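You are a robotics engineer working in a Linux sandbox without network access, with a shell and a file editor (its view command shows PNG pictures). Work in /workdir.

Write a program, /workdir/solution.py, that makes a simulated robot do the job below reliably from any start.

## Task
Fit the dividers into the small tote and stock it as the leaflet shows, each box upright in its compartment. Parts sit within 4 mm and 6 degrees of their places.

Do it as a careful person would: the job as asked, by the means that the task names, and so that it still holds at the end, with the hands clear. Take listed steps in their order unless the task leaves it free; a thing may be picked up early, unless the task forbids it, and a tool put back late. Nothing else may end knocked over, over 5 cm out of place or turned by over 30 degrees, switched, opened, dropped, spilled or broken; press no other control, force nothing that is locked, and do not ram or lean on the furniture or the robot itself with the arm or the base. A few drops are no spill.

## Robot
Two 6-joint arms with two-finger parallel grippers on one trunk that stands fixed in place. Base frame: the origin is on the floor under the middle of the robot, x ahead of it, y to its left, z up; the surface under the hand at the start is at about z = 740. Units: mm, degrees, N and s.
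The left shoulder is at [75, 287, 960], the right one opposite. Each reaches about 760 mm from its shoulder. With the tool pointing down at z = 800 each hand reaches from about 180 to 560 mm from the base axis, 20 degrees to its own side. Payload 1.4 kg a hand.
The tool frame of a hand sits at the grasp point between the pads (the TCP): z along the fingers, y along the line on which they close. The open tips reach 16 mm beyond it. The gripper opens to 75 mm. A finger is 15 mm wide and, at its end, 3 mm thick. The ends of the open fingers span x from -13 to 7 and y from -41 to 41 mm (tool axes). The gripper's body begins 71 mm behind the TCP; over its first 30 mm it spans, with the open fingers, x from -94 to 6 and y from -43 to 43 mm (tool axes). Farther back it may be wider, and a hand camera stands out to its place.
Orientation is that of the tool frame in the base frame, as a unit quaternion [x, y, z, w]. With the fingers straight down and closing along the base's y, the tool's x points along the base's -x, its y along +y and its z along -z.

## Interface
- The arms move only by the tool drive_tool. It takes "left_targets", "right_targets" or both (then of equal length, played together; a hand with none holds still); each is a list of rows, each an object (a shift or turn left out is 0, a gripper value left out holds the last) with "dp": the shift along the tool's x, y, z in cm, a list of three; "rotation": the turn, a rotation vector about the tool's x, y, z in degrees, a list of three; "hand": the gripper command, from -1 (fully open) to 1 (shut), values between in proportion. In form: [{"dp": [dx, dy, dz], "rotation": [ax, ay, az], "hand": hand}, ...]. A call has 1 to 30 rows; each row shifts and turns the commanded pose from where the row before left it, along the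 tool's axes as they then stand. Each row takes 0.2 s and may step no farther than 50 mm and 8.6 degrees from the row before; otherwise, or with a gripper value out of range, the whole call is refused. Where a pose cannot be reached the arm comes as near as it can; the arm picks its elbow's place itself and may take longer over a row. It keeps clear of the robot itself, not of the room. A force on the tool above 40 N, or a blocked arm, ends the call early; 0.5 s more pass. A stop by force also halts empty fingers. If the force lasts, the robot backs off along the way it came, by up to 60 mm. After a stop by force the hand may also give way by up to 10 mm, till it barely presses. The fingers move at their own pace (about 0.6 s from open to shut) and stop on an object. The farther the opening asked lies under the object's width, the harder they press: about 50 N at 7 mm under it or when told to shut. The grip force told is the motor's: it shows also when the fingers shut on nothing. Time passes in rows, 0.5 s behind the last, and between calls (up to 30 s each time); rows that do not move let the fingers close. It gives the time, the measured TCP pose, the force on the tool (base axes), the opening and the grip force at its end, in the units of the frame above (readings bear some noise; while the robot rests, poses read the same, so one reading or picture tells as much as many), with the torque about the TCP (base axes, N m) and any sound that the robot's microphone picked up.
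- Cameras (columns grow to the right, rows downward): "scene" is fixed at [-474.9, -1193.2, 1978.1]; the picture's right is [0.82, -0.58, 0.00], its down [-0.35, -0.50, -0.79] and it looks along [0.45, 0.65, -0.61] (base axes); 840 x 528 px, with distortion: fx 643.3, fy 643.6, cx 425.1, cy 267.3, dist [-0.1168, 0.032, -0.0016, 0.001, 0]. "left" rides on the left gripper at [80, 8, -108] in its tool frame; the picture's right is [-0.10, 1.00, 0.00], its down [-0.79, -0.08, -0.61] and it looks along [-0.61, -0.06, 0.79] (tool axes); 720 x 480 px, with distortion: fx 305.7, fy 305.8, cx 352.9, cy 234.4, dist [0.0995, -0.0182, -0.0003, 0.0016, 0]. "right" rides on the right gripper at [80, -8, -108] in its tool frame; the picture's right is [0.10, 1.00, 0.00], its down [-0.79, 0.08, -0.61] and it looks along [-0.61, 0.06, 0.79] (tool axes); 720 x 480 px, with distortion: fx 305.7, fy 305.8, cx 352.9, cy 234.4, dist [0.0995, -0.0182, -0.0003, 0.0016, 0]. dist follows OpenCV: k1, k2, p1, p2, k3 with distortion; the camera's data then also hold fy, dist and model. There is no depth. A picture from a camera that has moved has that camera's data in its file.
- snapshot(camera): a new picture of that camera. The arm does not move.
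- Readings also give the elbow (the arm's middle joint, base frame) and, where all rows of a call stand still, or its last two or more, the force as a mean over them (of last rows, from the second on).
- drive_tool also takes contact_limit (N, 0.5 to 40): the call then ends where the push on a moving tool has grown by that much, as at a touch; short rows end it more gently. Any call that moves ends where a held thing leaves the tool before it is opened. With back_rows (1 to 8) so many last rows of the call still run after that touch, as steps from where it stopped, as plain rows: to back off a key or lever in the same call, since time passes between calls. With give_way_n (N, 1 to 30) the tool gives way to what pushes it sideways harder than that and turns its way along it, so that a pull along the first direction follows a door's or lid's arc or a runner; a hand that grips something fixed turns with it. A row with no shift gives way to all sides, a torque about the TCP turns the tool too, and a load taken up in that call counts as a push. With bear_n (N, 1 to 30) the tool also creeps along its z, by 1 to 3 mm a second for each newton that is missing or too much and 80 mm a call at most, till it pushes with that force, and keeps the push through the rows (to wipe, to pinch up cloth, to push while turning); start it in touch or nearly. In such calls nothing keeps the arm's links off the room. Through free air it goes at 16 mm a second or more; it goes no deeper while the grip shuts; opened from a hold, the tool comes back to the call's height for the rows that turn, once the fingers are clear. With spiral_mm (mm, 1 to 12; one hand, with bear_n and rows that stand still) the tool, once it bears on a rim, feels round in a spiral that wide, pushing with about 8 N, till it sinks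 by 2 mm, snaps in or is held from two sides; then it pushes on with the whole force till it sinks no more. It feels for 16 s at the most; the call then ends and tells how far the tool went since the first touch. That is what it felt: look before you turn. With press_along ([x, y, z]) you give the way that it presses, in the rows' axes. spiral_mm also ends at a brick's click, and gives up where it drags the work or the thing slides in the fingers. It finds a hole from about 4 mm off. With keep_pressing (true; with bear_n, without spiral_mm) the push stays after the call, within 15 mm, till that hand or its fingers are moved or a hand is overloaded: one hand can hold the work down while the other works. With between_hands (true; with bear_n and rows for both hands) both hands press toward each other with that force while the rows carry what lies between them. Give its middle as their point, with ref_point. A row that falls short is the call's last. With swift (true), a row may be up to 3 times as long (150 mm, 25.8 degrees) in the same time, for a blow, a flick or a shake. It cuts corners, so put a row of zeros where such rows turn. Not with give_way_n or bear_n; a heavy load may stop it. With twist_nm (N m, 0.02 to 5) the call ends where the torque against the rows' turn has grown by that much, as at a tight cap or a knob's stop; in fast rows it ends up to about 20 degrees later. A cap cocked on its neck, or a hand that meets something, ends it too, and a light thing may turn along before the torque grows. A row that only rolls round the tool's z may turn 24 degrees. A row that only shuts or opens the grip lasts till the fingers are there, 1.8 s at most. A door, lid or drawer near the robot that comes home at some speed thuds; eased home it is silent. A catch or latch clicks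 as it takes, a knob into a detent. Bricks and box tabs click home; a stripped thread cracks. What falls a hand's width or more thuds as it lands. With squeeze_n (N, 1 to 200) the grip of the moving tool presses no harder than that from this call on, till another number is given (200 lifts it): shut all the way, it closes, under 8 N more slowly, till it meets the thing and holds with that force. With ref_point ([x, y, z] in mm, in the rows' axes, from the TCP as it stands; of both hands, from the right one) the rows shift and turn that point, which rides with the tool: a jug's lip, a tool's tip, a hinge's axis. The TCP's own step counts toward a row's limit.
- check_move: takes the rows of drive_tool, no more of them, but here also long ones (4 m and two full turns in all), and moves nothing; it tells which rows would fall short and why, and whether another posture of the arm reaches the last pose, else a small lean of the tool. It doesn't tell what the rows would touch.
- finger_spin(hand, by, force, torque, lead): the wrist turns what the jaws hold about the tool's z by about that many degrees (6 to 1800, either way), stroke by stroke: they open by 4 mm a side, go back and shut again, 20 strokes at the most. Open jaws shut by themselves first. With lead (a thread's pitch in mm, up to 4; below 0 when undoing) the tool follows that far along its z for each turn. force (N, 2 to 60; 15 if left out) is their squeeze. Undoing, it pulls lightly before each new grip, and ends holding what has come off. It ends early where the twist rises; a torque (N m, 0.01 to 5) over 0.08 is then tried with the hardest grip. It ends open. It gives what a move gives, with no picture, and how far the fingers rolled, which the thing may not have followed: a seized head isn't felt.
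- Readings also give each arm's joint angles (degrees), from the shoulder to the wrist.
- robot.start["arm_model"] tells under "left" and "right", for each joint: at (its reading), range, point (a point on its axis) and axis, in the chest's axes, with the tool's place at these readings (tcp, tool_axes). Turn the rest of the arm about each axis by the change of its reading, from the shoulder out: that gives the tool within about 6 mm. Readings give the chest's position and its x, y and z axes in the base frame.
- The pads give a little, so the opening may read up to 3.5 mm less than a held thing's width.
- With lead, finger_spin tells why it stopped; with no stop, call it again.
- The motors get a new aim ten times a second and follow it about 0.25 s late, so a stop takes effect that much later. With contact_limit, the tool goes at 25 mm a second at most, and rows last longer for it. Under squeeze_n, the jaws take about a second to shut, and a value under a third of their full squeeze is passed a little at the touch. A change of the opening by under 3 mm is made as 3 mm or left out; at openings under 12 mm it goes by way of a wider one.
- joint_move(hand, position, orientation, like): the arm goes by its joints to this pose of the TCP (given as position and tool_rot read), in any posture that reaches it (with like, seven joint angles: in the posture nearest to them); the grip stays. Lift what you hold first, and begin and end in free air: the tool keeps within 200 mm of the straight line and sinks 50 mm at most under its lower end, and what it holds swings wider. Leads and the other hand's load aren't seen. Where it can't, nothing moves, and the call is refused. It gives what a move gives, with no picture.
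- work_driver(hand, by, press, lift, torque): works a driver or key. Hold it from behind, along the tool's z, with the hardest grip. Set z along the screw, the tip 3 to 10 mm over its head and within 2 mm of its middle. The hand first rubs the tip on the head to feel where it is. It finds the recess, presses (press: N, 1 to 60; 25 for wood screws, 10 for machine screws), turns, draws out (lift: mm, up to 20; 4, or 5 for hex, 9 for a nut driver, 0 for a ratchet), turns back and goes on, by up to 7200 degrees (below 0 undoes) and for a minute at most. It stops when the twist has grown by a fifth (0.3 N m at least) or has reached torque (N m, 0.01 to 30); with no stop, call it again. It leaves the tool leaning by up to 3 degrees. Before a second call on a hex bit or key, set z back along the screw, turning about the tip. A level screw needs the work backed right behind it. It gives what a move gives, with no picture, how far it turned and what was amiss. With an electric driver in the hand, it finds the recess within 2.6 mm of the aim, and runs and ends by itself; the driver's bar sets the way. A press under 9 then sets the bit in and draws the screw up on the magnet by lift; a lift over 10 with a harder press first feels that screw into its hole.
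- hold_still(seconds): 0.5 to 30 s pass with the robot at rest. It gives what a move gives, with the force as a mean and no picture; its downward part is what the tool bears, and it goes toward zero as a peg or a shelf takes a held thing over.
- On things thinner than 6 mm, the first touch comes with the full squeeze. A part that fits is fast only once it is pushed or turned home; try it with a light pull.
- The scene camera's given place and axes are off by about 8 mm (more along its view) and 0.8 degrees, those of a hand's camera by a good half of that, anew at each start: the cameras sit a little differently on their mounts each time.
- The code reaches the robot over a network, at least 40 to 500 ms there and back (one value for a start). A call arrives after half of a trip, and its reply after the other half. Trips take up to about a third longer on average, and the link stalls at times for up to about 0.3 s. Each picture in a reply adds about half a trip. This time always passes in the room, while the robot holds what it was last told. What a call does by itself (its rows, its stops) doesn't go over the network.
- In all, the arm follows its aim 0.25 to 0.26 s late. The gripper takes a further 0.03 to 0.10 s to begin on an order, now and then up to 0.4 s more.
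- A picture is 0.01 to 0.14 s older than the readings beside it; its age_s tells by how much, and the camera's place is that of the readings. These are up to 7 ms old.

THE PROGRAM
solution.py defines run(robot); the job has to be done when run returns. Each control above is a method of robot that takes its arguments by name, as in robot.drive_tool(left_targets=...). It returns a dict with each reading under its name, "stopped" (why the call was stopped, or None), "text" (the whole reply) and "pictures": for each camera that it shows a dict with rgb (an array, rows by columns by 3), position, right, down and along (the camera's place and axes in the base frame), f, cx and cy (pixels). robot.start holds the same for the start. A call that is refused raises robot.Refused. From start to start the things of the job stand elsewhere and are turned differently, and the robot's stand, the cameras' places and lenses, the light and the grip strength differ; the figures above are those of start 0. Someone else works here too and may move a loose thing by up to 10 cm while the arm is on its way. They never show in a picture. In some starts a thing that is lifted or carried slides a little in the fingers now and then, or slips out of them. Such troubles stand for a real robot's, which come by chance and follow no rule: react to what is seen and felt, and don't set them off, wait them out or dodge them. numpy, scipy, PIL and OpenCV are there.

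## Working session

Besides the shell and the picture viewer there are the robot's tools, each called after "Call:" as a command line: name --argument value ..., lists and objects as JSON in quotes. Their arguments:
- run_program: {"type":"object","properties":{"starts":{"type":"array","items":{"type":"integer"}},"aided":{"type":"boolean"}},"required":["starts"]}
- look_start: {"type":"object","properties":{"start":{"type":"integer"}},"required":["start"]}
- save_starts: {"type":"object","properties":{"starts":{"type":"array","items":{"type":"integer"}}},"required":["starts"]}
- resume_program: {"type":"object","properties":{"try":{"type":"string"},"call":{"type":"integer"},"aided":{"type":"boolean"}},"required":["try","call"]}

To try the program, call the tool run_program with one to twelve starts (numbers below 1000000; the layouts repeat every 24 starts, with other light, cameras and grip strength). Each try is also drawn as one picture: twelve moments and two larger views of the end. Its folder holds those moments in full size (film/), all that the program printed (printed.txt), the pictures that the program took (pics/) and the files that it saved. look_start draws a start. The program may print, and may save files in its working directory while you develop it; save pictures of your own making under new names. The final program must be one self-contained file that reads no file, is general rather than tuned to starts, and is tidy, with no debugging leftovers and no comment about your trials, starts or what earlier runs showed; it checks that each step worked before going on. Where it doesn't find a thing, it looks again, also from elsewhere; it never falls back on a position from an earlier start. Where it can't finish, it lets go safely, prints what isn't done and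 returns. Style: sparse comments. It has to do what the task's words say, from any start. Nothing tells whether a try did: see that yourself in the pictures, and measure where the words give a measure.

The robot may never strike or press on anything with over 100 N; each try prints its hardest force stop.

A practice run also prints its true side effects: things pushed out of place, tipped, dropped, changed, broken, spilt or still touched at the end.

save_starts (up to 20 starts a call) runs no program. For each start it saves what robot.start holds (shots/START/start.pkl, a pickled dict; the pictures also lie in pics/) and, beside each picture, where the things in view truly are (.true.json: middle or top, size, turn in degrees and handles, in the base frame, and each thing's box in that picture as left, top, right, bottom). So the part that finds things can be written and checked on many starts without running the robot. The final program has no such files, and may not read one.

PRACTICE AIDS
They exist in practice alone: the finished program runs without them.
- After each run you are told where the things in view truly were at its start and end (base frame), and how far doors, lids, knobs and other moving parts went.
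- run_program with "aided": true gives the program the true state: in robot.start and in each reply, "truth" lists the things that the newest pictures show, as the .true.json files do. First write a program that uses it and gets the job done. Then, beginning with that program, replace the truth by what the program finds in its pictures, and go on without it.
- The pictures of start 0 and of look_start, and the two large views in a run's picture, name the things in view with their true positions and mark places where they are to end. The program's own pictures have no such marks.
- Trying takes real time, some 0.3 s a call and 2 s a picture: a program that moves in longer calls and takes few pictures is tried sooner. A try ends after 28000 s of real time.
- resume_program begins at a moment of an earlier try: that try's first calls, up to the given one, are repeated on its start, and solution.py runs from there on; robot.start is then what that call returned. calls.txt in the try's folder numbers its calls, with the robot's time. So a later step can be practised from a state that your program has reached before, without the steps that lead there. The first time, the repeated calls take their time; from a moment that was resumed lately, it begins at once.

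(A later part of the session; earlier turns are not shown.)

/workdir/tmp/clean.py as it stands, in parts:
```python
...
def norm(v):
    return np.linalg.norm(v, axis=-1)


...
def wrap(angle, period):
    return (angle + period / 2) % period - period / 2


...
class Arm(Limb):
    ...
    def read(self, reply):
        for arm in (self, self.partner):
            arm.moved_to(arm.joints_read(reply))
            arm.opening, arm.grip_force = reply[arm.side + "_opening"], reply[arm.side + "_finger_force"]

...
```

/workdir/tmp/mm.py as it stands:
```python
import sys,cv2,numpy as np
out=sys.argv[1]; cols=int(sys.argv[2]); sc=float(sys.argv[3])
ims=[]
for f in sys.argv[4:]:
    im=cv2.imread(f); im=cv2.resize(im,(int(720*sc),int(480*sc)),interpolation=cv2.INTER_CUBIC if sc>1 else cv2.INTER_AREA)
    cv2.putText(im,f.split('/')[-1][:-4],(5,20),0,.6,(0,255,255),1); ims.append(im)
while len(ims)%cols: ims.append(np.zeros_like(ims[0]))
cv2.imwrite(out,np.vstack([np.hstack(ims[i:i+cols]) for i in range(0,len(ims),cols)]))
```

View /workdir/tmp/a.png

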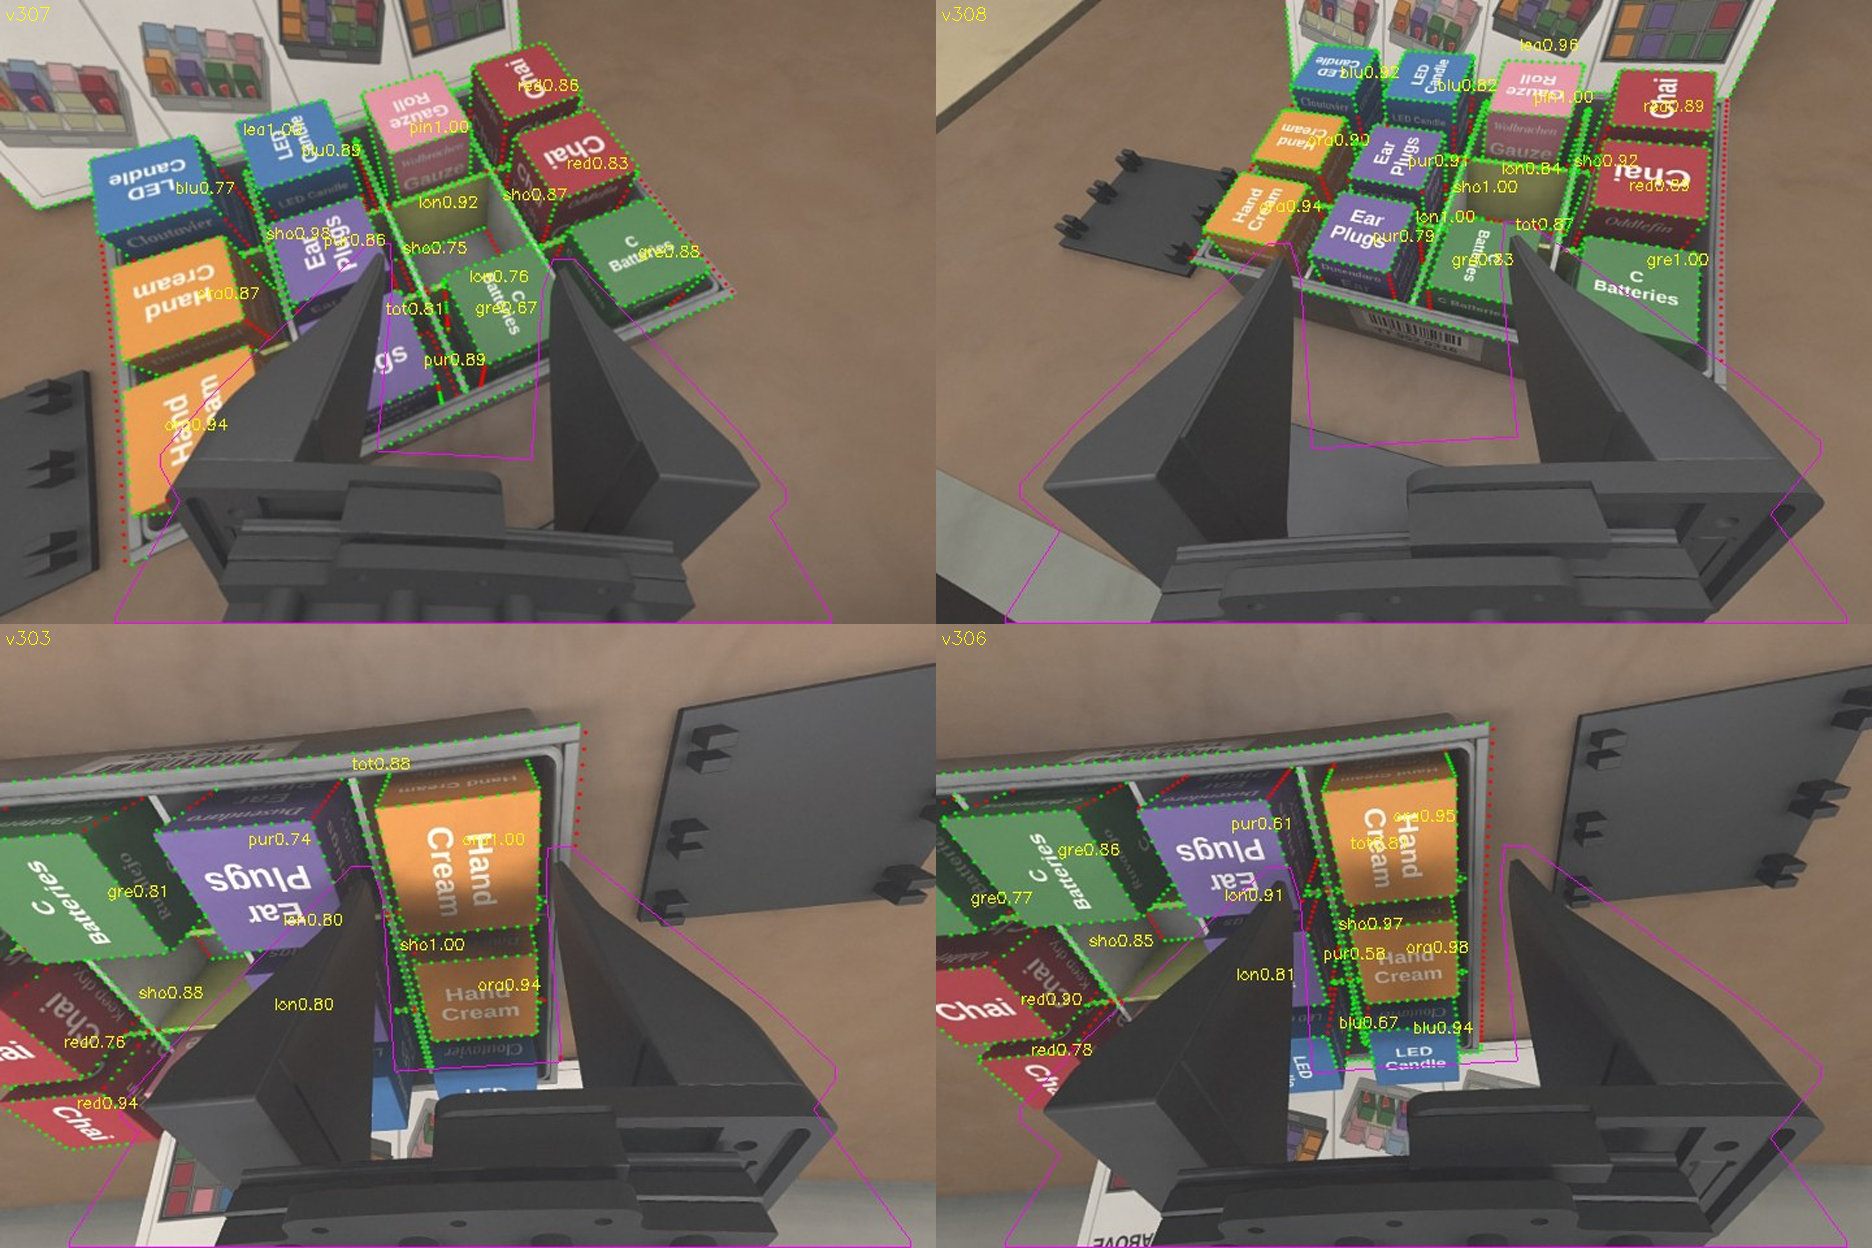

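```bash
cd /workdir && grep -n "review tote\|RETRY\|SET\|CORRECT\|CARRY\|MOVE\|PLAN" runs/030_start212/log.txt | cut -c1-170 | head -70; grep -o "^\[...\]   see . .*tot[0-9.]*" runs/030_start212/log.txt | sed 's/\(\[...\]\)   see \(.\).*tot/\1\2/' | tr -d '[ ' | tr ']' ':' | tr '\n' ' '
```

```text
34:[ 11] MOVE long left 1.01 [ -3.     0.    24.15   0.   160.     0.  ] [274.13 114.81 776.01   0.02  -0.01 -85.33] [496.76  99.38 774.01] False
85:[ 37] MOVE long left 0.01 [ -3.   0.  23.   0. 180.   0.] [229.51 110.73 776.03  -0.04   0.02 -85.37] [430.92  98.05 774.01] False
156:[ 65] MOVE short left 1.01 [ -2.     0.    24.15   0.   160.     0.  ] [427.02 383.73 775.98   0.03   0.01 -88.  ] [465.32  24.71 774.02] False
201:[ 89] MOVE short left 0.26 [ -2.     0.    23.81   0.   170.     0.  ] [470.99 385.17 775.97   0.04   0.02 -87.98] [463.42  98.53 773.99] False
245:[112] MOVE short left 0.01 [ -2.   0.  23.   0. 180.   0.] [382.65 382.47 775.97  -0.04   0.08 -87.9 ] [461.75 172.85 773.94] False
274:[126] RETRY <run_path>.Mishap: the short divider does not go into its slots
311:[145] MOVE blue right 13.14 [  0.     0.    41.99 110.4  110.4  -29.58] [ 628.6  -301.26  787.94   -0.04    0.04   62.62] [260. -35. 788.] False
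334:[154] SET [ 0.6  -0.03  0.    0.    0.    0.03]
335:[154] MOVE pink right 6.78 [  0.     0.    39.96   0.   136.     0.  ] [ 386.21 -463.29  787.01   -0.     -0.    -81.82] [529.22  64.37 790.9 ] False
358:[163] SET [-0.15 -0.98 -0.31 -0.07 -0.22 -0.08]
359:[163] MOVE red right 6.66 [  0.     0.    39.59   0.   143.     0.  ] [ 505.61 -120.16  785.82   -0.19    0.02   47.24] [530.85  -9.92 789.92] False
387:[173] SET [-0.98  0.3  -0.39 -0.01 -0.09  0.15]
388:[173] MOVE blue left 1.12 [   0.      0.     42.15   -0.   -160.     -0.  ] [260.52 -34.71 788.     0.     0.    36.78] [527.39 138.42 791.89] False
426:[186] SET [-1.9   0.96 -0.13  0.01 -0.01 -0.02]
429:[188] CORRECT blue 1.1 [-1.25 -1.92 -0.27 -0.02 -0.01 -0.07]
449:[196] SET [-1.    2.01  0.02  0.01  0.02 -0.14]
453:[198] CORRECT blue 1.11 [-2.17 -1.02  0.03  0.    0.   -0.12]
473:[206] SET [-2.36  0.69 -0.09  0.01 -0.04 -0.29]
478:[208] CORRECT blue 1.1 [-0.79 -2.35 -0.17  0.05 -0.02 -0.27]
498:[216] SET [-1.4  -1.15 -0.14 -0.03 -0.04 -0.07]
499:[216] MOVE blue left 1.0 [  0.     0.    42.15   0.   160.     0.  ] [560.55 347.77 787.85   0.03  -0.07  13.22] [525.58 213.54 791.83] False
522:[225] SET [-0.38 -1.36  0.11  0.02 -0.04 -0.18]
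523:[225] MOVE orange left 13.85 [  0.     6.    37.59 106.02 106.02 -35.47] [ 359.91 -245.99  784.03    0.03    0.08   47.03] [459.83 211.92 787.93] False
546:[234] SET [-0.99  0.04  0.18 -0.01 -0.21  0.4 ]
547:[234] MOVE red left 5.41 [  0.     0.    39.99 110.4  110.4  -29.58] [240.43 333.65 786.05   0.1    0.09  22.54] [464.41 -10.98 790.01] False
570:[243] SET [ 0.08  1.15 -0.   -0.01 -0.12  0.22]
571:[243] MOVE purple left 3.14 [  0.     0.    36.81   0.   170.     0.  ] [ 249.81 -150.53  782.96    0.01    0.11  -22.4 ] [461.51 137.2  786.96] False
574:[245]         review tote 0.85 0.25 50 0.96 0.96 [-0.9 -0.8  0.   0.   0.   0.5] True True
576:[246]         review tote 0.58 0.25 57 0.6 0.25 [ 0.6 -0.   0.   0.   0.  -0.3] False False
577:[246]         review tote 0.58 0.25 57 0.6 0.25 [ 1.5 -0.   0.   0.   0.  -0.7] False False
600:[252] SET [-0.54  0.87 -0.03  0.02 -0.05 -0.21]
601:[252] MOVE orange right 14.4 [  0.   0.  37.   0. 180.   0.] [ 237.93 -305.64  784.03   -0.08    0.02  -57.77] [230. -50. 784.] False
626:[261] SET [ 0.53 -0.35  0.    0.    0.    0.12]
627:[261] MOVE purple right 8.29 [  0.     0.    35.96   0.   136.     0.  ] [ 517.16 -264.17  782.95   -0.04   -0.01  -39.14] [396.24 135.58 787.03] False
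655:[272] SET [-0.01  0.71  0.11  0.03 -0.23 -0.03]
656:[272] MOVE green left 6.14 [  0.     0.    36.15   0.   160.     0.  ] [ 343.62 -104.47  781.97   -0.08    0.01  -12.15] [397.86  61.63 786.06] False
681:[281] SET [-1.13 -0.5   0.01 -0.01 -0.07 -0.28]
682:[281] MOVE green right 5.65 [  0.     0.    35.81   0.   170.     0.  ] [ 437.03 -367.65  781.98   -0.06   -0.03  -40.47] [399.81 -12.76 786.08] False
705:[290] SET [-0.78 -0.45  0.1  -0.   -0.05 -0.04]
706:[290] MOVE orange left 5.4 [  0.   0.  37.   0. 180.   0.] [230.7  -49.86 784.     0.     0.    36.16] [394.95 210.06 788.01] False
730:[299] SET [-2.16  0.14  0.19  0.01 -0.08  0.01]
734:[301] CORRECT orange 11.0 [-2.09  0.22  0.08  0.09 -0.08 -0.14]
747:[306] SET [-0.78  0.52  0.18  0.01 -0.07  0.04]
3:r1.00 4:r1.00 5:r0.08 6:r0.75 7:l1.00 8:l0.93 9:l1.00 11:l1.00 12:l1.00 13:l1.00 14:l1.00 15:l1.00 16:l1.00 17:r1.00 18:r0.99 19:l1.00 20:r1.00 21:l1.00 22:r0.99 23:l1.00 24:r0.99 25:l1.00 26:r0.99 27:l1.00 28:r0.99 29:l1.00 30:r0.99 31:l1.00 32:r0.99 33:l1.00 34:r0.99 35:l1.00 36:l0.97 37:r0.95 38:l0.96 39:l1.00 40:l0.95 41:l0.99 42:l0.97 43:r0.98 44:r0.98 45:l0.97 46:r0.98 47:l0.98 48:r0.98 49:l0.97 50:r0.98 51:l0.97 52:r0.99 53:l0.98 54:r0.96 55:l0.97 56:r1.00 57:l0.97 58:r1.00 59:l0.96 60:r1.00 61:l0.98 62:r1.00 63:l0.98 64:l0.95 65:r0.99 66:l1.00 67:l1.00 68:l1.00 69:l1.00 70:l0.96 71:r1.00 72:r1.00 73:l0.95 74:r0.99 75:l0.96 76:r0.99 77:l0.95 78:r0.98 79:l0.95 80:r0.99 81:l0.96 82:r1.00 83:l0.95 84:r0.85 85:l0.93 86:r1.00 87:l0.93 88:l0.96 89:r0.91 90:l0.80 94:l1.00 95:l0.95 96:r0.86 97:r0.86 98:l0.95 99:r0.86 100:l0.95 101:r0.86 102:l0.95 103:r0.86 104:l0.95 105:r0.87 106:l0.96 107:r0.85 108:l0.94 109:r0.86 110:l0.93 111:l0.95 112:r0.82 113:l1.00 114:l1.00 115:l1.00 116:l0.99 117:l0.94 118:r0.87 119:r0.87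 120:l0.93 121:r0.85 122:l0.93 123:r0.86 124:l0.91 125:r0.86 126:l0.93 127:l0.95 128:l0.91 129:r0.94 130:r0.94 131:l0.92 132:r0.94 133:l0.91 134:r0.94 135:l0.91 136:r0.94 137:l0.91 138:r0.94 139:l0.92 140:r0.91 141:l0.83 142:r0.91 143:l0.85 144:l0.85 145:r0.92 150:r0.80 151:r0.72 152:r0.76 153:r0.82 154:r0.89 159:r0.83 160:r0.85 161:r0.87 162:r0.87 163:r0.89 164:r0.89 165:r0.91 166:r0.93 167:r0.91 168:r0.86 169:r0.80 170:r0.85 171:r0.76 172:r0.80 173:r0.85 177:l0.88 178:l0.83 179:l0.83 180:l0.82 181:l0.87 182:l0.87 183:l0.89 184:l0.93 185:l0.90 186:l0.90 187:l0.81 188:r0.80 189:l0.88 190:l0.92 191:l0.86 192:l0.93 193:l0.87 194:l0.85 195:l0.87 196:l0.83 197:l0.81 198:r0.79 199:l0.89 200:l0.91 201:l0.88 202:l0.84 203:l0.94 204:l0.88 205:l0.87 206:l0.93 207:l0.87 208:r0.85 209:l0.94 210:l0.94 211:l0.93 212:l0.94 213:l0.94 214:l0.86 215:l0.87 216:l0.95 217:l0.68 218:l0.58 219:l1.00 220:l1.00 221:l0.80 222:l0.84 223:l0.85 224:l0.87 225:l0.88 230:l0.92 231:l0.90 232:l0.90 233:l0.91 234:l0.90 235:l0.88 236:l0.98 237:l0.97 238:l0.84 239:l0.92 240:l0.96 241:l0.92 242:l0.90 243:l0.86 244:l0.89 245:l0.96 246:l0.58 247:l0.75 248:l0.84 249:l0.84 250:l0.86 251:l0.87 252:l0.86 257:r0.97 258:r1.00 259:r1.00 261:r1.00 267:r0.89 268:r0.89 269:r0.91 270:r0.91 271:r0.92 272:r0.90 273:l0.94 274:l0.96 275:l0.98 276:l0.88 277:l0.75 278:l0.85 279:l0.87 280:l0.89 281:l0.83 286:r0.85 287:r0.86 288:r0.89 289:r0.81 290:r0.87 291:l1.00 294:l0.88 295:l0.84 296:l0.85 297:l0.86 298:l0.84 299:l0.85 300:l0.86 301:r0.76 302:l0.82 303:l0.88 304:l0.87 305:l0.85 306:l0.81 307:r0.81 308:l0.87 
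```

```bash
cd /workdir && cat tmp/obs.py; echo ------; cat tmp/o1.py; echo -----; cat tmp/lib.py | head -40
```

```text
"""Passive observer: feeds a recorded run to the present perception code."""
import sys,os,pickle,re,time,types,glob,warnings
os.environ['OMP_NUM_THREADS']='1';os.environ['OPENBLAS_NUM_THREADS']='1'
warnings.simplefilter('ignore')
exec(''.join(open(f).read() for f in sorted(glob.glob(os.environ.get('MOD','/workdir/mod')+'/[a-y]_*.py'))))
exec(open('/workdir/tmp/lib.py').read().split('\n',2)[2])
cv2.setNumThreads(1)
def note(*a): pass
def heading(T): return np.degrees(np.arctan2(T[..., 1, 0], T[..., 0, 0]))
class Fake:
    def __init__(s,start): s.start=start
def observe(run,upto=9999,seed=0,keep=0):
    global RNG
    RNG=np.random.default_rng(seed)
    d=pickle.load(open(f'/workdir/runs/{run}/log.pkl','rb'));log=open(f'/workdir/runs/{run}/log.txt').read()
    m=re.search(r'\[ *(\d+)\] (MOVE|DRAG)',log);sv=int(m[1]) if m else 9999
    job=Job(Fake(d['start']));w=job.world;A={a.side:a for a in job.arms};n=0
    def see(arm,pic,truth):
        nonlocal n
        n+=1;w.notes=[];t=time.time();sh=w.see(arm,pic)
        if n==10: w.calibrate()
        if n==sv: w.close_survey()
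        return types.SimpleNamespace(n=n,job=job,w=w,arm=arm,sh=sh,truth=truth or [],pic=pic,dt=time.time()-t,sv=sv)
    cf=f'/workdir/tmp/cache/{run}_{keep}.pkl';i0=0
    if keep and os.path.exists(cf):
        job,i0=pickle.load(open(cf,'rb'));w=job.world;A={a.side:a for a in job.arms};n=keep;w.__dict__.setdefault('dropped',{})
    else:
        for a in job.arms: yield see(a,d['start']['pictures'][a.side],d['start'].get('truth'))
    for i,(name,k,r) in enumerate(d['calls']):
        if i<i0: continue
        if keep and n==keep and not os.path.exists(cf): pickle.dump((job,i),open(cf,'wb'))
        if n>=upto: return
        if name=='snapshot': yield see(A[k['camera']],r['pictures'][k['camera']],r.get('truth'));continue
        if 'left_joint angles' not in r: continue
        arm=A[k.get('hand') or ('left' if 'left_targets' in k else 'right')];rows=k.get(arm.side+'_targets',[{}]);hand=rows[0].get('hand')
        T0,q0=arm.pose(),arm.q
        if hand is not None and hand<0.99 and arm.held:
            t=arm.held;T=t.pose()
            if t.kind in BOXES and T[2,2]>.9: T=shift(*T[:2,3],TABLE+t.shape.half[2]+4*w.over_tote(T[:3,3]).item())@turn(Z,heading(T))
            elif not w.over_tote(T[:3,3]): T=shift(*T[:2,3],776)@turn(Z,heading(T))
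            if job.grips(arm,t) and hand!=0.3: w.set_free(arm,T)
            else: w.lose(t);arm.held=None
        arm.read(r)
        if hand is not None and hand>=0.99 and w.things:
            t=min([t for t in w.things if t.kind not in('tote','leaflet')],key=lambda t:gap(T0[:3,3],t.solids()))
            if gap(T0[:3,3],t.solids())<12 and job.grips(arm,t): w.take_up(arm,t,inverse(T0)@t.pose())
        elif arm.held:
            t=arm.held
            if not job.grips(arm,t): w.lose(t);arm.held=None
            elif abs(arm.q-q0).max()>9: t.loosen(t.leeway(1.5,1.5,.15))
            elif abs(arm.q-q0).max()>.9:
                t.loosen(t.leeway(.4,.4,.1))
                if t.kind in DIVIDERS and w.of_kind('tote'): w.tote.loosen((.7,.7,0,0,0,.3))
def errors(o):
    """position errors of the things that the picture confirms, relative to the truth"""
    out={}
    for t,s in o.sh.items():
        c=[u for u in o.truth if NAMES.get(u['name'])==t.kind]
        if c: 
            u=min(c,key=lambda u:norm(t.pose()[:3,3]-u['centre']));out[t]=t.pose()[:3,3]-u['centre']
    return out
------
exec(open('/workdir/tmp/obs.py').read())
import resource
run,a,b=sys.argv[1],int(sys.argv[2]),int(sys.argv[3])
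for o in observe(run,b):
    rev=[k for k in o.w.notes if k[0]=='review' and k[-1] and k[1] in BOXES or k[0] in('locate','forget')]
    if o.n>=a or o.n>20 and rev: print(o.n,o.arm.side[0],' '.join(f'{k.kind[:3]}{v:.2f}' for k,v in o.sh.items()) if o.n>=a else '',*rev,flush=True)
print(resource.getrusage(0).ru_maxrss//1024)
-----
import glob,pickle,time,sys,json
exec(''.join(open(f).read() for f in sorted(glob.glob('/workdir/mod/[a-y]_*.py'))))
np.set_printoptions(precision=2,suppress=True,linewidth=220)
NAMES={'small tote':'tote','long divider':'long','short divider':'short','candle bulb box':'blue','gauze box':'pink','loose tea box':'red','hand cream box':'orange','ear plug box':'purple','small battery box':'green'}
def overlay(world,arm,view,ag,sc=1):
    im=np.clip(view.rgb,0,255).astype(np.uint8);im=cv2.resize(im,None,fx=sc,fy=sc,interpolation=cv2.INTER_CUBIC)
    cs,_=cv2.findContours(cv2.resize(view.covered.astype(np.uint8),None,fx=sc,fy=sc,interpolation=0),cv2.RETR_LIST,cv2.CHAIN_APPROX_NONE);cv2.drawContours(im,cs,-1,(255,0,255),1)
    for t,e in world.in_sight(arm,view,list(world.things)+[t for t in ag if t not in world.things and t.kind=='fingers']).items():
        T=inverse(arm.camera.pose())@t.pose();uv=view.lens.pixels(apply(T,e[:,0]));o=view.edge_offsets(T,e,2)[0]
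        for p,k in zip(uv,o): cv2.circle(im,tuple((((p+.5)*sc-.5)*16).round().astype(int)),12,(0,255,0) if abs(k)<.9 else (255,0,0),-1,cv2.LINE_AA,4)
        cv2.putText(im,f"{t.kind[:3]}{ag.get(t,-1):.2f}",tuple((uv.mean(0)*sc).astype(int)),0,.4,(255,255,0))
    return im
def montage(ims,cols,f='/workdir/tmp/a.png',sc=1):
    ims=[cv2.resize(i,None,fx=sc,fy=sc,interpolation=cv2.INTER_AREA) for i in ims]
    while len(ims)%cols: ims.append(ims[0]*0)
    cv2.imwrite(f,np.vstack([np.hstack(ims[i:i+cols]) for i in range(0,len(ims),cols)])[...,::-1])
def compare(world,truth):
    out=[];A=[];B=[]
    for t in world.things:
        c=[u for u in truth if NAMES.get(u['name'])==t.kind]
        T=t.pose()
        if not c: out.append((t.kind,T[:3,3].round().tolist()));continue
        u=min(c,key=lambda u:norm(T[:2,3]-u['centre'][:2]));out.append((t.kind,(T[:3,3]-u['centre']).round(1).tolist(),round(float(wrap(heading(T)-u['yaw'],90)),1)))
    return out
```

```bash
cd /workdir && sed -n 176,205p runs/030_start212/log.txt | cut -c1-170; python tmp/mm.py tmp/a.png 2 1.3 runs/030_start212/v0{82,84,89,90}.jpg runs/030_start212/v{112,140}.jpg
```

```text
[ 77]   see l 1.5 sho*1.00 tot0.95 blu0.72 lon0.95 lon0.93 red0.99
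[ 77] steer 1.12 [ 0.99 -1.46  2.04 -0.1   0.2   0.28]
[ 78]   see r 1.0 sho*0.89 pur0.95 gre0.98 ora1.00 tot0.98 lon0.98 lea1.00 lon1.00 red0.85
[ 79]   see l 2.2 sho*0.97 tot0.95 blu0.74 lon0.94 lon0.92 red0.97
[ 79] steer 0.66 [-1.08 -0.61 -1.07  0.1   0.21  0.12]
[ 79] ends (67, 11, 0.5) [ 0.57 -0.91  0.98  0.65 -0.41  1.66]
[ 80]   see r 0.7 sho*0.83 pur0.93 gre0.99 ora1.00 tot0.99 lon0.98 lea1.00 lon1.00 red0.82
[ 81]   see l 2.8 sho*1.00 tot0.96 blu0.80 lon0.95 lon0.93 red1.00
[ 81] level 2.5 [ 1.34 -1.12 -3.86  1.35 -0.52 -2.05]
[ 82]   see r 0.9 sho*0.82 pur0.95 gre0.98 ora1.00 tot1.00 lon1.00 lea1.00 lon1.00 red0.84
[ 83]   see l 1.1 sho*1.00 tot0.95 blu0.84 lon0.94 lon0.96 red0.98
[ 83] steer 0.22 [ 0.15 -0.13  0.58  0.04 -0.   -0.1 ]
[ 83] ends (36, 0, 0) [ 0.06 -0.06 -0.59  0.06 -0.33 -0.6 ]
[ 84]   see r 1.7 sho*0.82 pur0.93 gre1.00 ora1.00 tot0.85 lon0.94 lea1.00 lon1.00 red0.82
[ 85]   see l 1.7 sho*1.00 tot0.93 blu1.00 lon0.94 lon0.92 red0.98
[ 85] steer 0.48 [ 0.31 -0.74  1.76  0.11 -0.1   0.01]
[ 85] ends (12, 0, 0) [ 0.41 -0.9  -1.59  0.41 -0.75 -1.93]
[ 86]   see r 0.9 sho*0.79 pur0.95 gre0.98 ora1.00 tot1.00 lon1.00 lea1.00 lon1.00 red0.81
[ 87]   see l 1.3 sho*1.00 tot0.93 lon0.91 lon0.92 red1.00
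[ 87] steer 0.42 [-0.87 -0.62 -1.23  0.27 -0.01  0.12]
[ 87] ends (-2, 0, 0) [ 0.4  -1.15  1.49  0.4  -0.48  1.44]
[ 87] home [ 0.4  -1.15 -0.51  0.4  -0.48 -0.56]
[ 88]   see l 1.7 sho0.99 tot0.96 blu0.84 lon0.95 lea1.00 lon0.93 red1.00
[ 89]   see r 0.5 sho0.76 pur0.92 gre0.99 ora1.00 tot0.91 lon0.99 lea1.00 lon0.98 red0.80
[ 89] SEATED [ 0.27 -1.08 -0.17  0.27 -0.54 -0.05]
[ 89] MOVE short left 0.26 [ -2.     0.    23.81   0.   170.     0.  ] [470.99 385.17 775.97   0.04   0.02 -87.98] [463.42  98.53 773.99] False
[ 90]   see l 2.4 blu0.99 sho0.62 sho0.98 sho0.92 red0.88 lon0.83 lea0.95 tot0.80
[ 91]   see l 1.0 blu0.98 sho0.99 sho0.89 red1.00 lea0.92
[ 92]   see l 1.9 blu0.95 sho0.95 sho0.86
[ 92] steer 1.17 [-1.04  2.11  0.1  -0.06  0.04  0.25]
```

View /workdir/tmp/a.png

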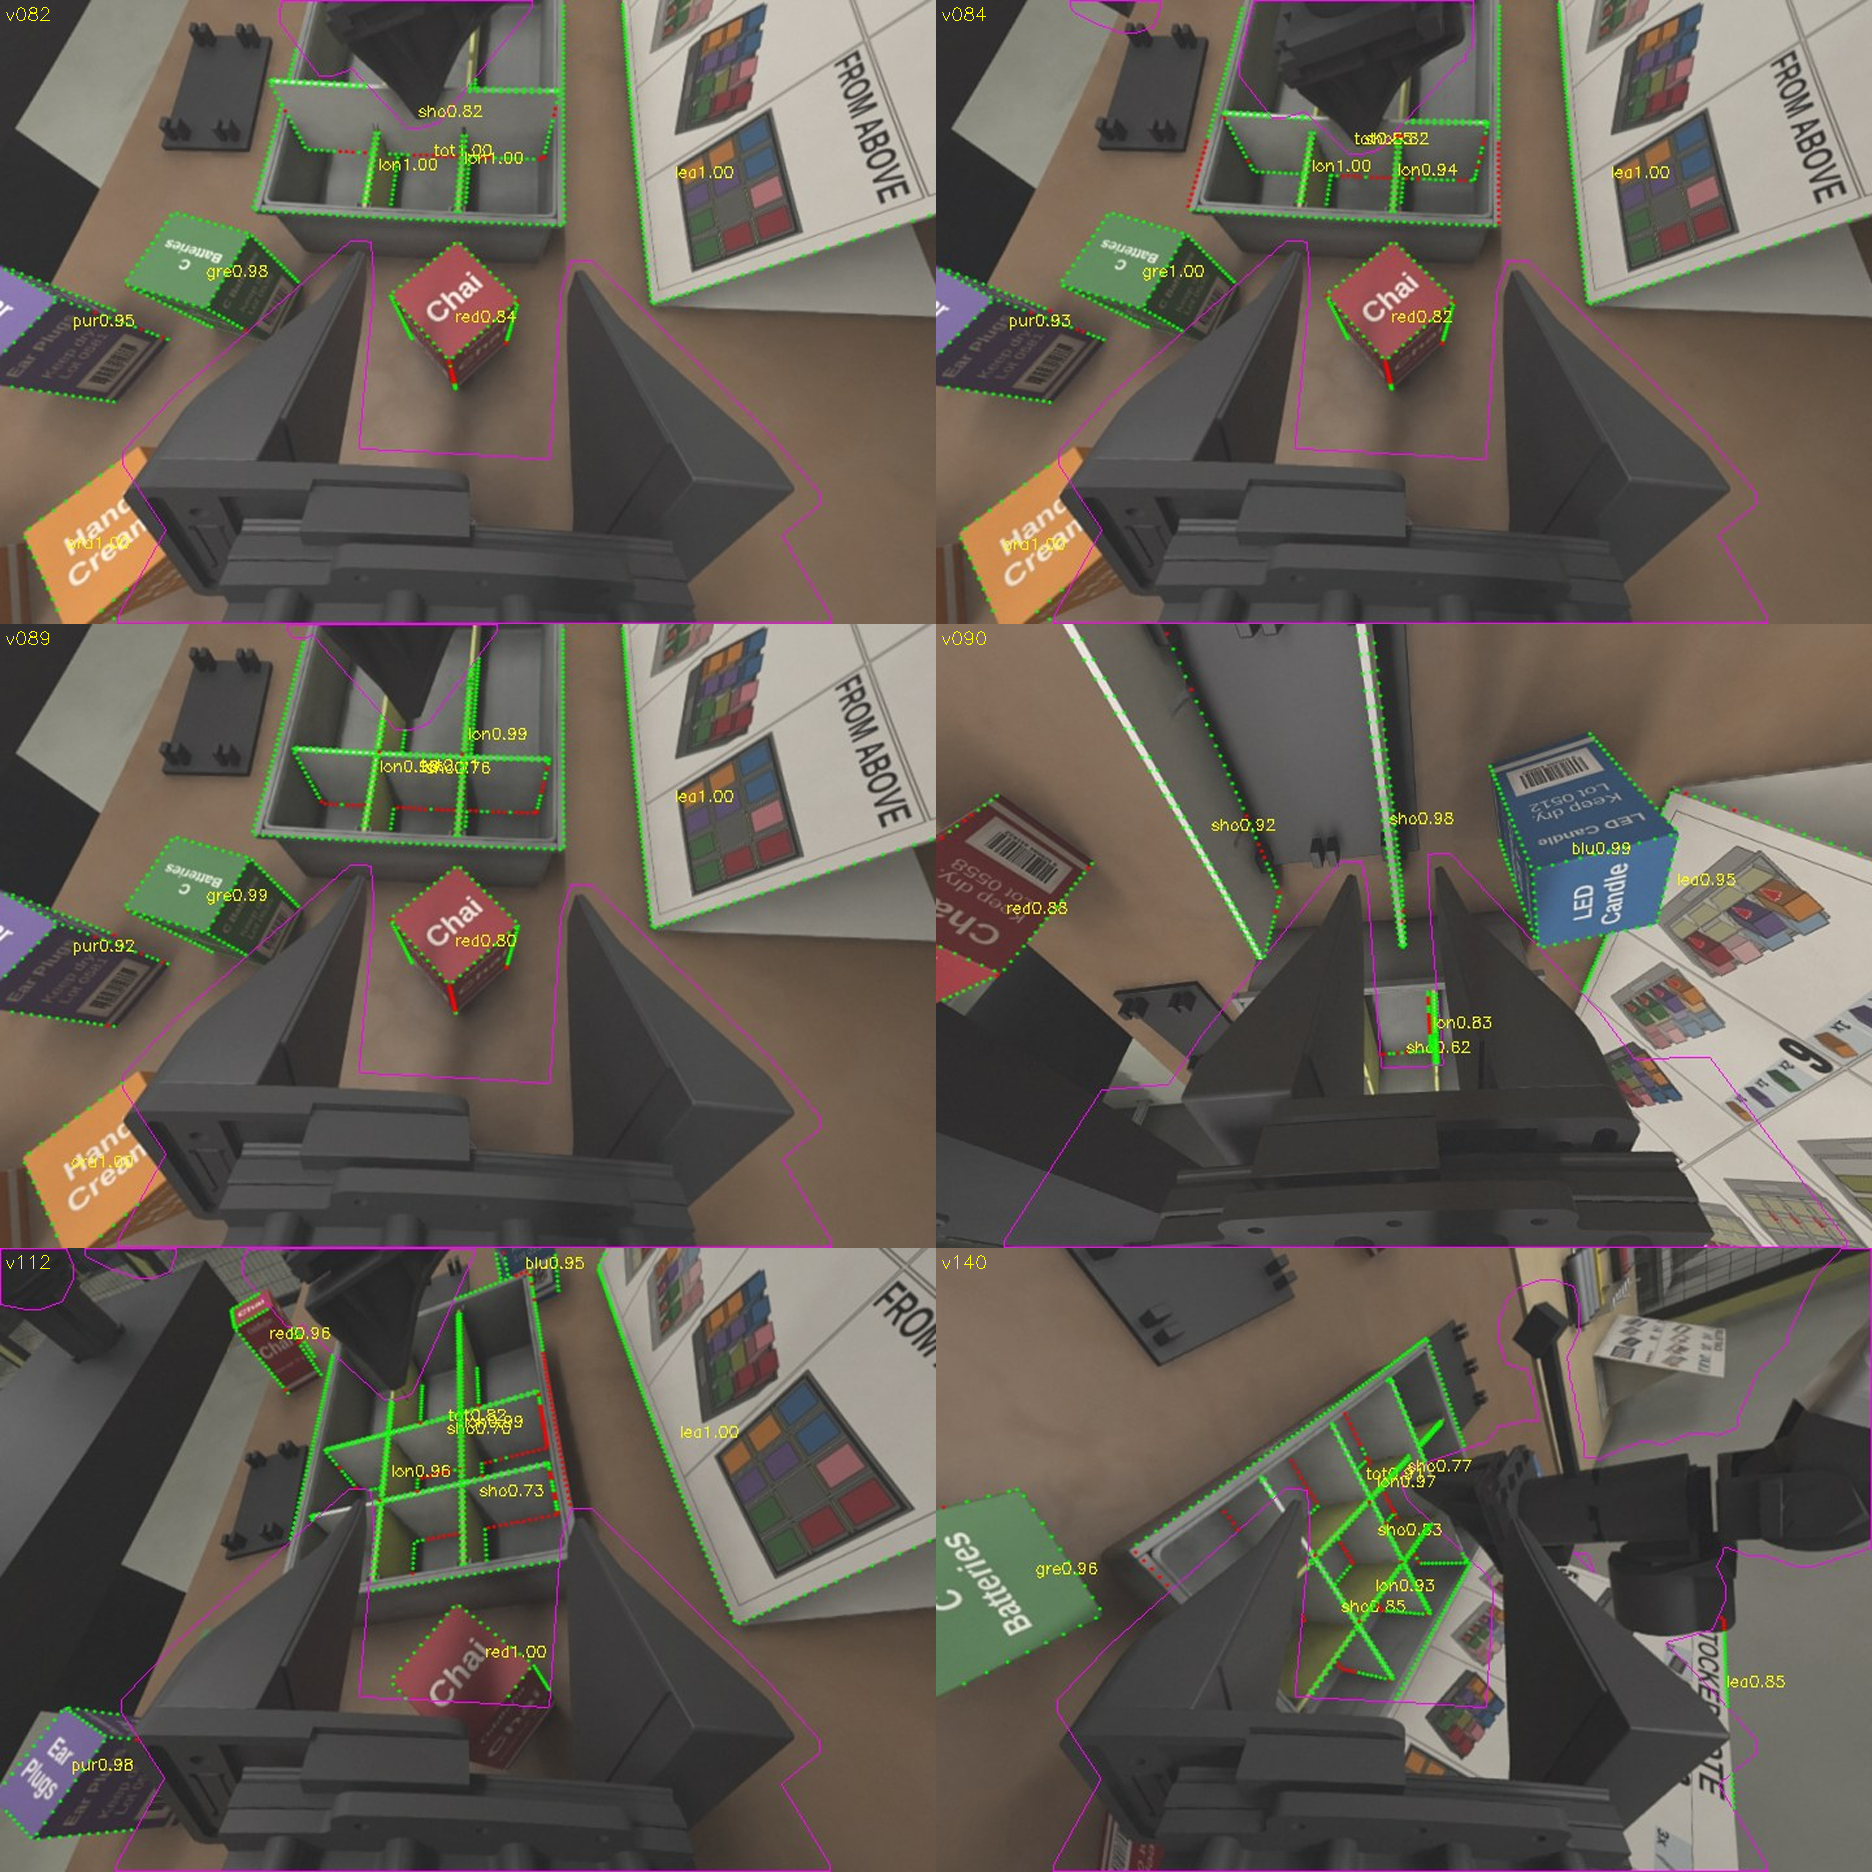

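```bash
cd /workdir && cat > tmp/fin3.py <<'E'
exec(open('/workdir/tmp/fin2.py').read().split("A=np.array(rows)")[0])
A=np.array(rows)
for r in dict.fromkeys(A[:,0]):
    B=A[A[:,0]==r];d=(B[:,3:5]-B[:,5:7])
    log=open([f'/workdir/runs/{x}/log.txt' for x in sys.argv[1:] if x.endswith('%d'%r)][0]).read()
    est=[(m[0],np.array(m[1].split(),float)) for m in re.findall(r'FINAL (\w+) \[(.*?)\]',log)]
    sy=np.mean([wrap(v[1],74.25) for k,v in est if k=='short']);lx=np.mean([v[0]-np.sign(v[0])*32.8 for k,v in est if k=='long'])
    print(int(r),len(B),'diff',d.mean(0).round(1),'div est',round(lx,1),round(sy,1),'max',norm(B[:,3:5]).max().round(1))
E
python tmp/fin3.py $(cd runs; ls -d 023* 025* 028* 029* 030*); sed -n 245,312p runs/030_start212/log.txt | cut -c1-170
```

```text
144 10 diff [0.1 0.3] div est 0.2 -0.7 max 1.7
148 10 diff [-0.4  0.2] div est 0.5 -0.3 max 1.7
149 10 diff [-0.3  0.3] div est 0.3 -0.4 max 2.0
151 10 diff [ 0.2 -0.2] div est 0.2 -0.3 max 2.8
160 10 diff [-0.4  0.2] div est 0.5 -0.1 max 2.9
165 10 diff [ 0.2 -0.4] div est -0.4 0.2 max 2.4
166 10 diff [-0.2  0.1] div est 0.3 -0.5 max 2.1
169 10 diff [-0.2  0.2] div est 0.6 -0.3 max 2.3
171 10 diff [-0.4  0. ] div est 0.5 -0.1 max 1.9
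172 10 diff [-0.4  0.5] div est 0.4 -0.8 max 1.7
174 10 diff [-0.3 -0.1] div est -0.1 0.2 max 2.3
178 10 diff [ 0.  -0.1] div est 0.1 0.5 max 1.5
181 10 diff [-0.  -0.3] div est 0.2 0.4 max 2.9
182 10 diff [-0.3  0.1] div est 0.3 -0.4 max 2.6
183 10 diff [-0.3  0.3] div est 0.3 -0.3 max 3.0
185 10 diff [-0.1  0.2] div est -0.0 -0.2 max 2.0
192 10 diff [0.  0.3] div est -0.4 0.1 max 3.1
193 10 diff [-0.5 -0.4] div est 0.5 0.5 max 3.0
194 10 diff [ 0.3 -0. ] div est -0.3 -0.2 max 2.3
195 10 diff [-0.4 -0.9] div est 0.1 0.2 max 3.2
196 10 diff [-0.1  0.9] div est 0.0 -0.6 max 2.8
197 10 diff [-0.5  0.5] div est 0.3 0.1 max 3.3
198 10 diff [-0.3  0. ] div est 0.0 0.1 max 2.0
199 10 diff [-0.1 -0.1] div est 0.2 -0.1 max 2.1
200 10 diff [-0.4 -0.4] div est 0.4 0.3 max 2.4
201 10 diff [-0.2  0.3] div est 0.1 0.2 max 1.4
202 10 diff [-0.   0.4] div est 0.0 -0.4 max 1.9
203 10 diff [-0.2  0.1] div est 0.4 -0.5 max 2.1
204 10 diff [-0.7 -0.1] div est 0.5 -0.0 max 2.7
205 10 diff [-0.5  0.6] div est 0.5 -0.4 max 2.2
206 10 diff [0.3 1.1] div est -0.2 -1.1 max 2.7
207 10 diff [-0.4 -0.1] div est 0.3 -0.1 max 1.6
208 10 diff [-0.2  0.1] div est -0.1 0.2 max 2.6
209 10 diff [-0.2 -0.1] div est 0.1 0.1 max 2.0
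210 10 diff [0.  0.3] div est -0.5 -0.7 max 2.2
211 10 diff [-0.6  0.3] div est 0.6 -0.1 max 1.7
212 10 diff [-0.4  1.8] div est 0.0 -1.0 max 3.1
213 10 diff [-0.3 -0.7] div est 0.4 -0.1 max 2.5
214 10 diff [0.1 0.3] div est -0.1 -0.3 max 1.9
215 10 diff [-0.3  0.1] div est -0.1 -0.6 max 1.9
[112] MOVE short left 0.01 [ -2.   0.  23.   0. 180.   0.] [382.65 382.47 775.97  -0.04   0.08 -87.9 ] [461.75 172.85 773.94] False
[113]   see l 0.8 tot1.00 sho0.98 red0.89 lea1.00 blu0.75
[114]   see l 0.7 tot1.00 sho0.99 red0.89 lea1.00 blu0.57
[114]         review blue 0.57 0.57 35 0.71 0.74 [-0.9  2.   0.   0.   0.  -4.7] False False
[114]         review blue 0.57 0.57 35 0.57 0.57 [-0. -0. -0. -0. -0. -0.] False False
[115]   see l 1.1 tot1.00 sho0.98 red0.85 lea1.00 blu0.64
[115] steer 0.71 [-0.37  1.28  0.84  0.25  0.04 -0.1 ]
[115] grip 2.2
[116]   see l 1.0 tot0.99 sho*0.97 red0.93 lon0.97 lea1.00 blu0.96
[116] hold 2.2 [  -1.42    0.25   22.68   -0.01 -179.42    0.14] False
[117]   see l 1.8 sho0.84 sho0.87 tot0.94 sho*0.94 lon0.98 lea1.00 lon0.97 red0.75 blu0.99
[117] hold 2.2 [  -1.17    0.31   23.26    0.01 -178.83    0.23] False
[118]   see r 2.6 sho0.64 sho0.77 pur0.95 tot0.87 sho*0.91 red1.00 lon0.89 lea1.00 lon0.97
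[118]         review short 0.64 0.7 83 0.36 0.37 [ 0. -0. -0. -0.  0. -0.] False False
[119]   see r 2.9 sho0.65 sho0.76 pur0.94 tot0.87 sho*0.95 red1.00 lon0.91 lea1.00 lon0.99
[120]   see l 0.9 sho0.85 sho0.82 tot0.93 sho*0.97 lon0.97 lea1.00 lon0.98 blu0.97
[120] steer 0.57 [ 0.63 -0.6  -0.19  0.02  0.03  0.11]
[120] ends (82, 11, -2) [ 0.69 -0.45  0.16  0.67 -0.8   0.06]
[121]   see r 2.6 sho0.66 sho0.75 pur0.96 tot0.85 sho*0.95 red0.97 lon0.86 lea1.00 lon0.97
[122]   see l 0.6 sho0.85 sho0.82 tot0.93 sho*0.97 lon0.97 lea1.00 lon0.97 blu0.98
[122] steer 0.74 [ 0.97  0.32  1.67 -0.15  0.24 -0.02]
[122] ends (67, 11, -2) [ 1.03  0.41 -1.41  0.94  0.49 -2.21]
[123]   see r 1.6 sho0.71 sho0.76 pur0.96 tot0.86 sho*0.95 red0.97 lon0.86 lea1.00 lon0.97
[124]   see l 0.7 sho0.86 sho0.84 tot0.91 sho*0.94 lon0.98 lea1.00 lon0.96 blu0.96
[124] steer 1.12 [-0.7   0.22  2.84 -0.03 -0.03  0.14]
[125]   see r 1.3 sho0.69 sho0.79 pur0.98 tot0.86 sho*0.90 red0.97 lon0.86 lea1.00 lon0.95
[126]   see l 1.9 sho0.89 sho0.84 tot0.93 sho*0.97 lon0.98 lea1.00 lon0.95 blu0.97
[126] steer 2.59 [-3.42  0.77  1.29  0.09 -0.31 -0.02]
[126] ends (67, 11, 0.5) [-3.88  0.66 -1.34 -3.76  0.72 -0.32]
[126] RETRY <run_path>.Mishap: the short divider does not go into its slots
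[127]   see l 0.6 sho0.88 sho0.88 tot0.95 sho*0.88 lon0.97 lea1.00 lon0.97 red0.65 blu0.99
[127] hold 2.2 [  -2.18    0.28   22.67    0.08 -179.94    0.17] False
[128]   see l 1.5 sho0.84 sho0.75 tot0.91 sho*0.91 lon0.96 lea1.00 lon0.97 blu0.97
[128] hold 2.2 [  -2.05    0.34   23.25    0.08 -179.59    0.24] False
[129]   see r 0.8 sho0.90 sho0.85 gre1.00 tot0.94 sho*0.95 lon0.96 lea1.00 lon0.98
[130]   see r 1.1 sho0.89 sho0.84 gre1.00 tot0.94 sho*0.95 lon0.96 lea1.00 lon0.98
[131]   see l 2.0 sho0.86 sho0.78 tot0.92 sho*0.82 lon0.99 lea1.00 lon0.97 blu1.00
[131] steer 0.79 [-0.61  1.07 -1.34  0.14 -0.06 -0.14]
[131] ends (82, 11, -2) [0.82 1.19 1.35 0.8  0.71 1.17]
[132]   see r 0.6 sho0.90 sho0.84 gre1.00 tot0.94 sho*0.98 lon0.95 lea1.00 lon0.99
[133]   see l 0.6 sho0.86 sho0.73 tot0.91 sho*0.82 lon0.98 lea1.00 lon0.96 blu0.99
[133] steer 0.41 [ 0.79 -0.29  0.08  0.01 -0.07  0.16]
[133] ends (67, 11, -2) [-0.72 -0.56  0.12 -0.74 -0.04 -0.11]
[134]   see r 1.0 sho0.91 sho0.85 gre1.00 tot0.94 sho*0.96 lon0.95 lea1.00 lon0.99
[135]   see l 0.8 sho0.86 sho0.74 tot0.91 sho*0.97 lon0.99 lea1.00 lon0.96 blu0.93
[135] steer 0.46 [ 0.73 -0.06  0.05 -0.22 -0.06  0.16]
[135] ends (67, 11, 0.5) [-0.66 -0.14  0.13 -0.69  0.39 -0.08]
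[136]   see r 1.1 sho0.92 sho0.85 gre1.00 tot0.94 sho*0.96 lon0.94 lea1.00 lon1.00
[137]   see l 1.1 sho0.82 sho0.78 tot0.91 sho*0.97 lon0.97 lea1.00 lon0.96 blu0.88
[137] level 2.5 [ 0.09  0.54 -2.72  0.09  0.79 -1.38]
[138]   see r 0.6 sho0.91 sho0.86 gre1.00 tot0.94 sho*0.87 lon0.96 lea1.00 lon0.97
[139]   see l 0.8 sho0.86 sho0.79 tot0.92 sho*0.87 lon0.96 lea1.00 lon0.96 blu0.87
[139] steer 0.57 [ 0.98  0.43  2.07 -0.24  0.02 -0.13]
[139] ends (36, 0, 0) [-0.99  0.86 -2.12 -0.99  0.42 -2.04]
[140]   see r 0.6 sho0.85 sho0.83 gre0.96 tot0.91 sho*0.77 lon0.93 lea0.85 lon0.97
[141]   see l 1.2 sho0.77 sho0.79 tot0.83 sho*0.97 lon0.95 lon0.99 blu0.86
[141] steer 0.54 [ 0.99 -1.33  2.1  -0.01 -0.04 -0.12]
[141] ends (12, 0, 0) [-0.94 -1.13 -2.04 -0.94 -1.52 -2.17]
[142]   see r 0.9 sho0.85 sho0.85 gre0.96 tot0.91 sho*0.80 lon0.91 lea0.94 lon0.99
[143]   see l 0.7 sho0.76 sho0.79 tot0.85 sho*1.00 lon0.93 lon0.99 blu0.72
[143] steer 0.78 [ 1.02 -1.02 -2.5   0.14 -0.13 -0.18]
[143] ends (-2, 0, 0) [-0.91 -0.84  2.73 -0.91 -1.43  2.28]
[143] home [-0.91 -0.84  0.73 -0.91 -1.43  0.28]
[144]   see l 1.9 sho0.76 sho0.76 tot0.85 sho0.97 lon0.97 lea1.00 lon0.98 blu0.97
[145]   see r 1.8 sho0.89 sho0.85 gre1.00 tot0.92 sho0.85 lon0.95 lea1.00 lon0.99
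[145] SEATED [-0.47 -0.8  -0.32 -0.47 -1.21  0.19]
[145] MOVE blue right 13.14 [  0.     0.    41.99 110.4  110.4  -29.58] [ 628.6  -301.26  787.94   -0.04    0.04   62.62] [260. -35. 788.] False
[146]   see r 0.9 blu1.00
```

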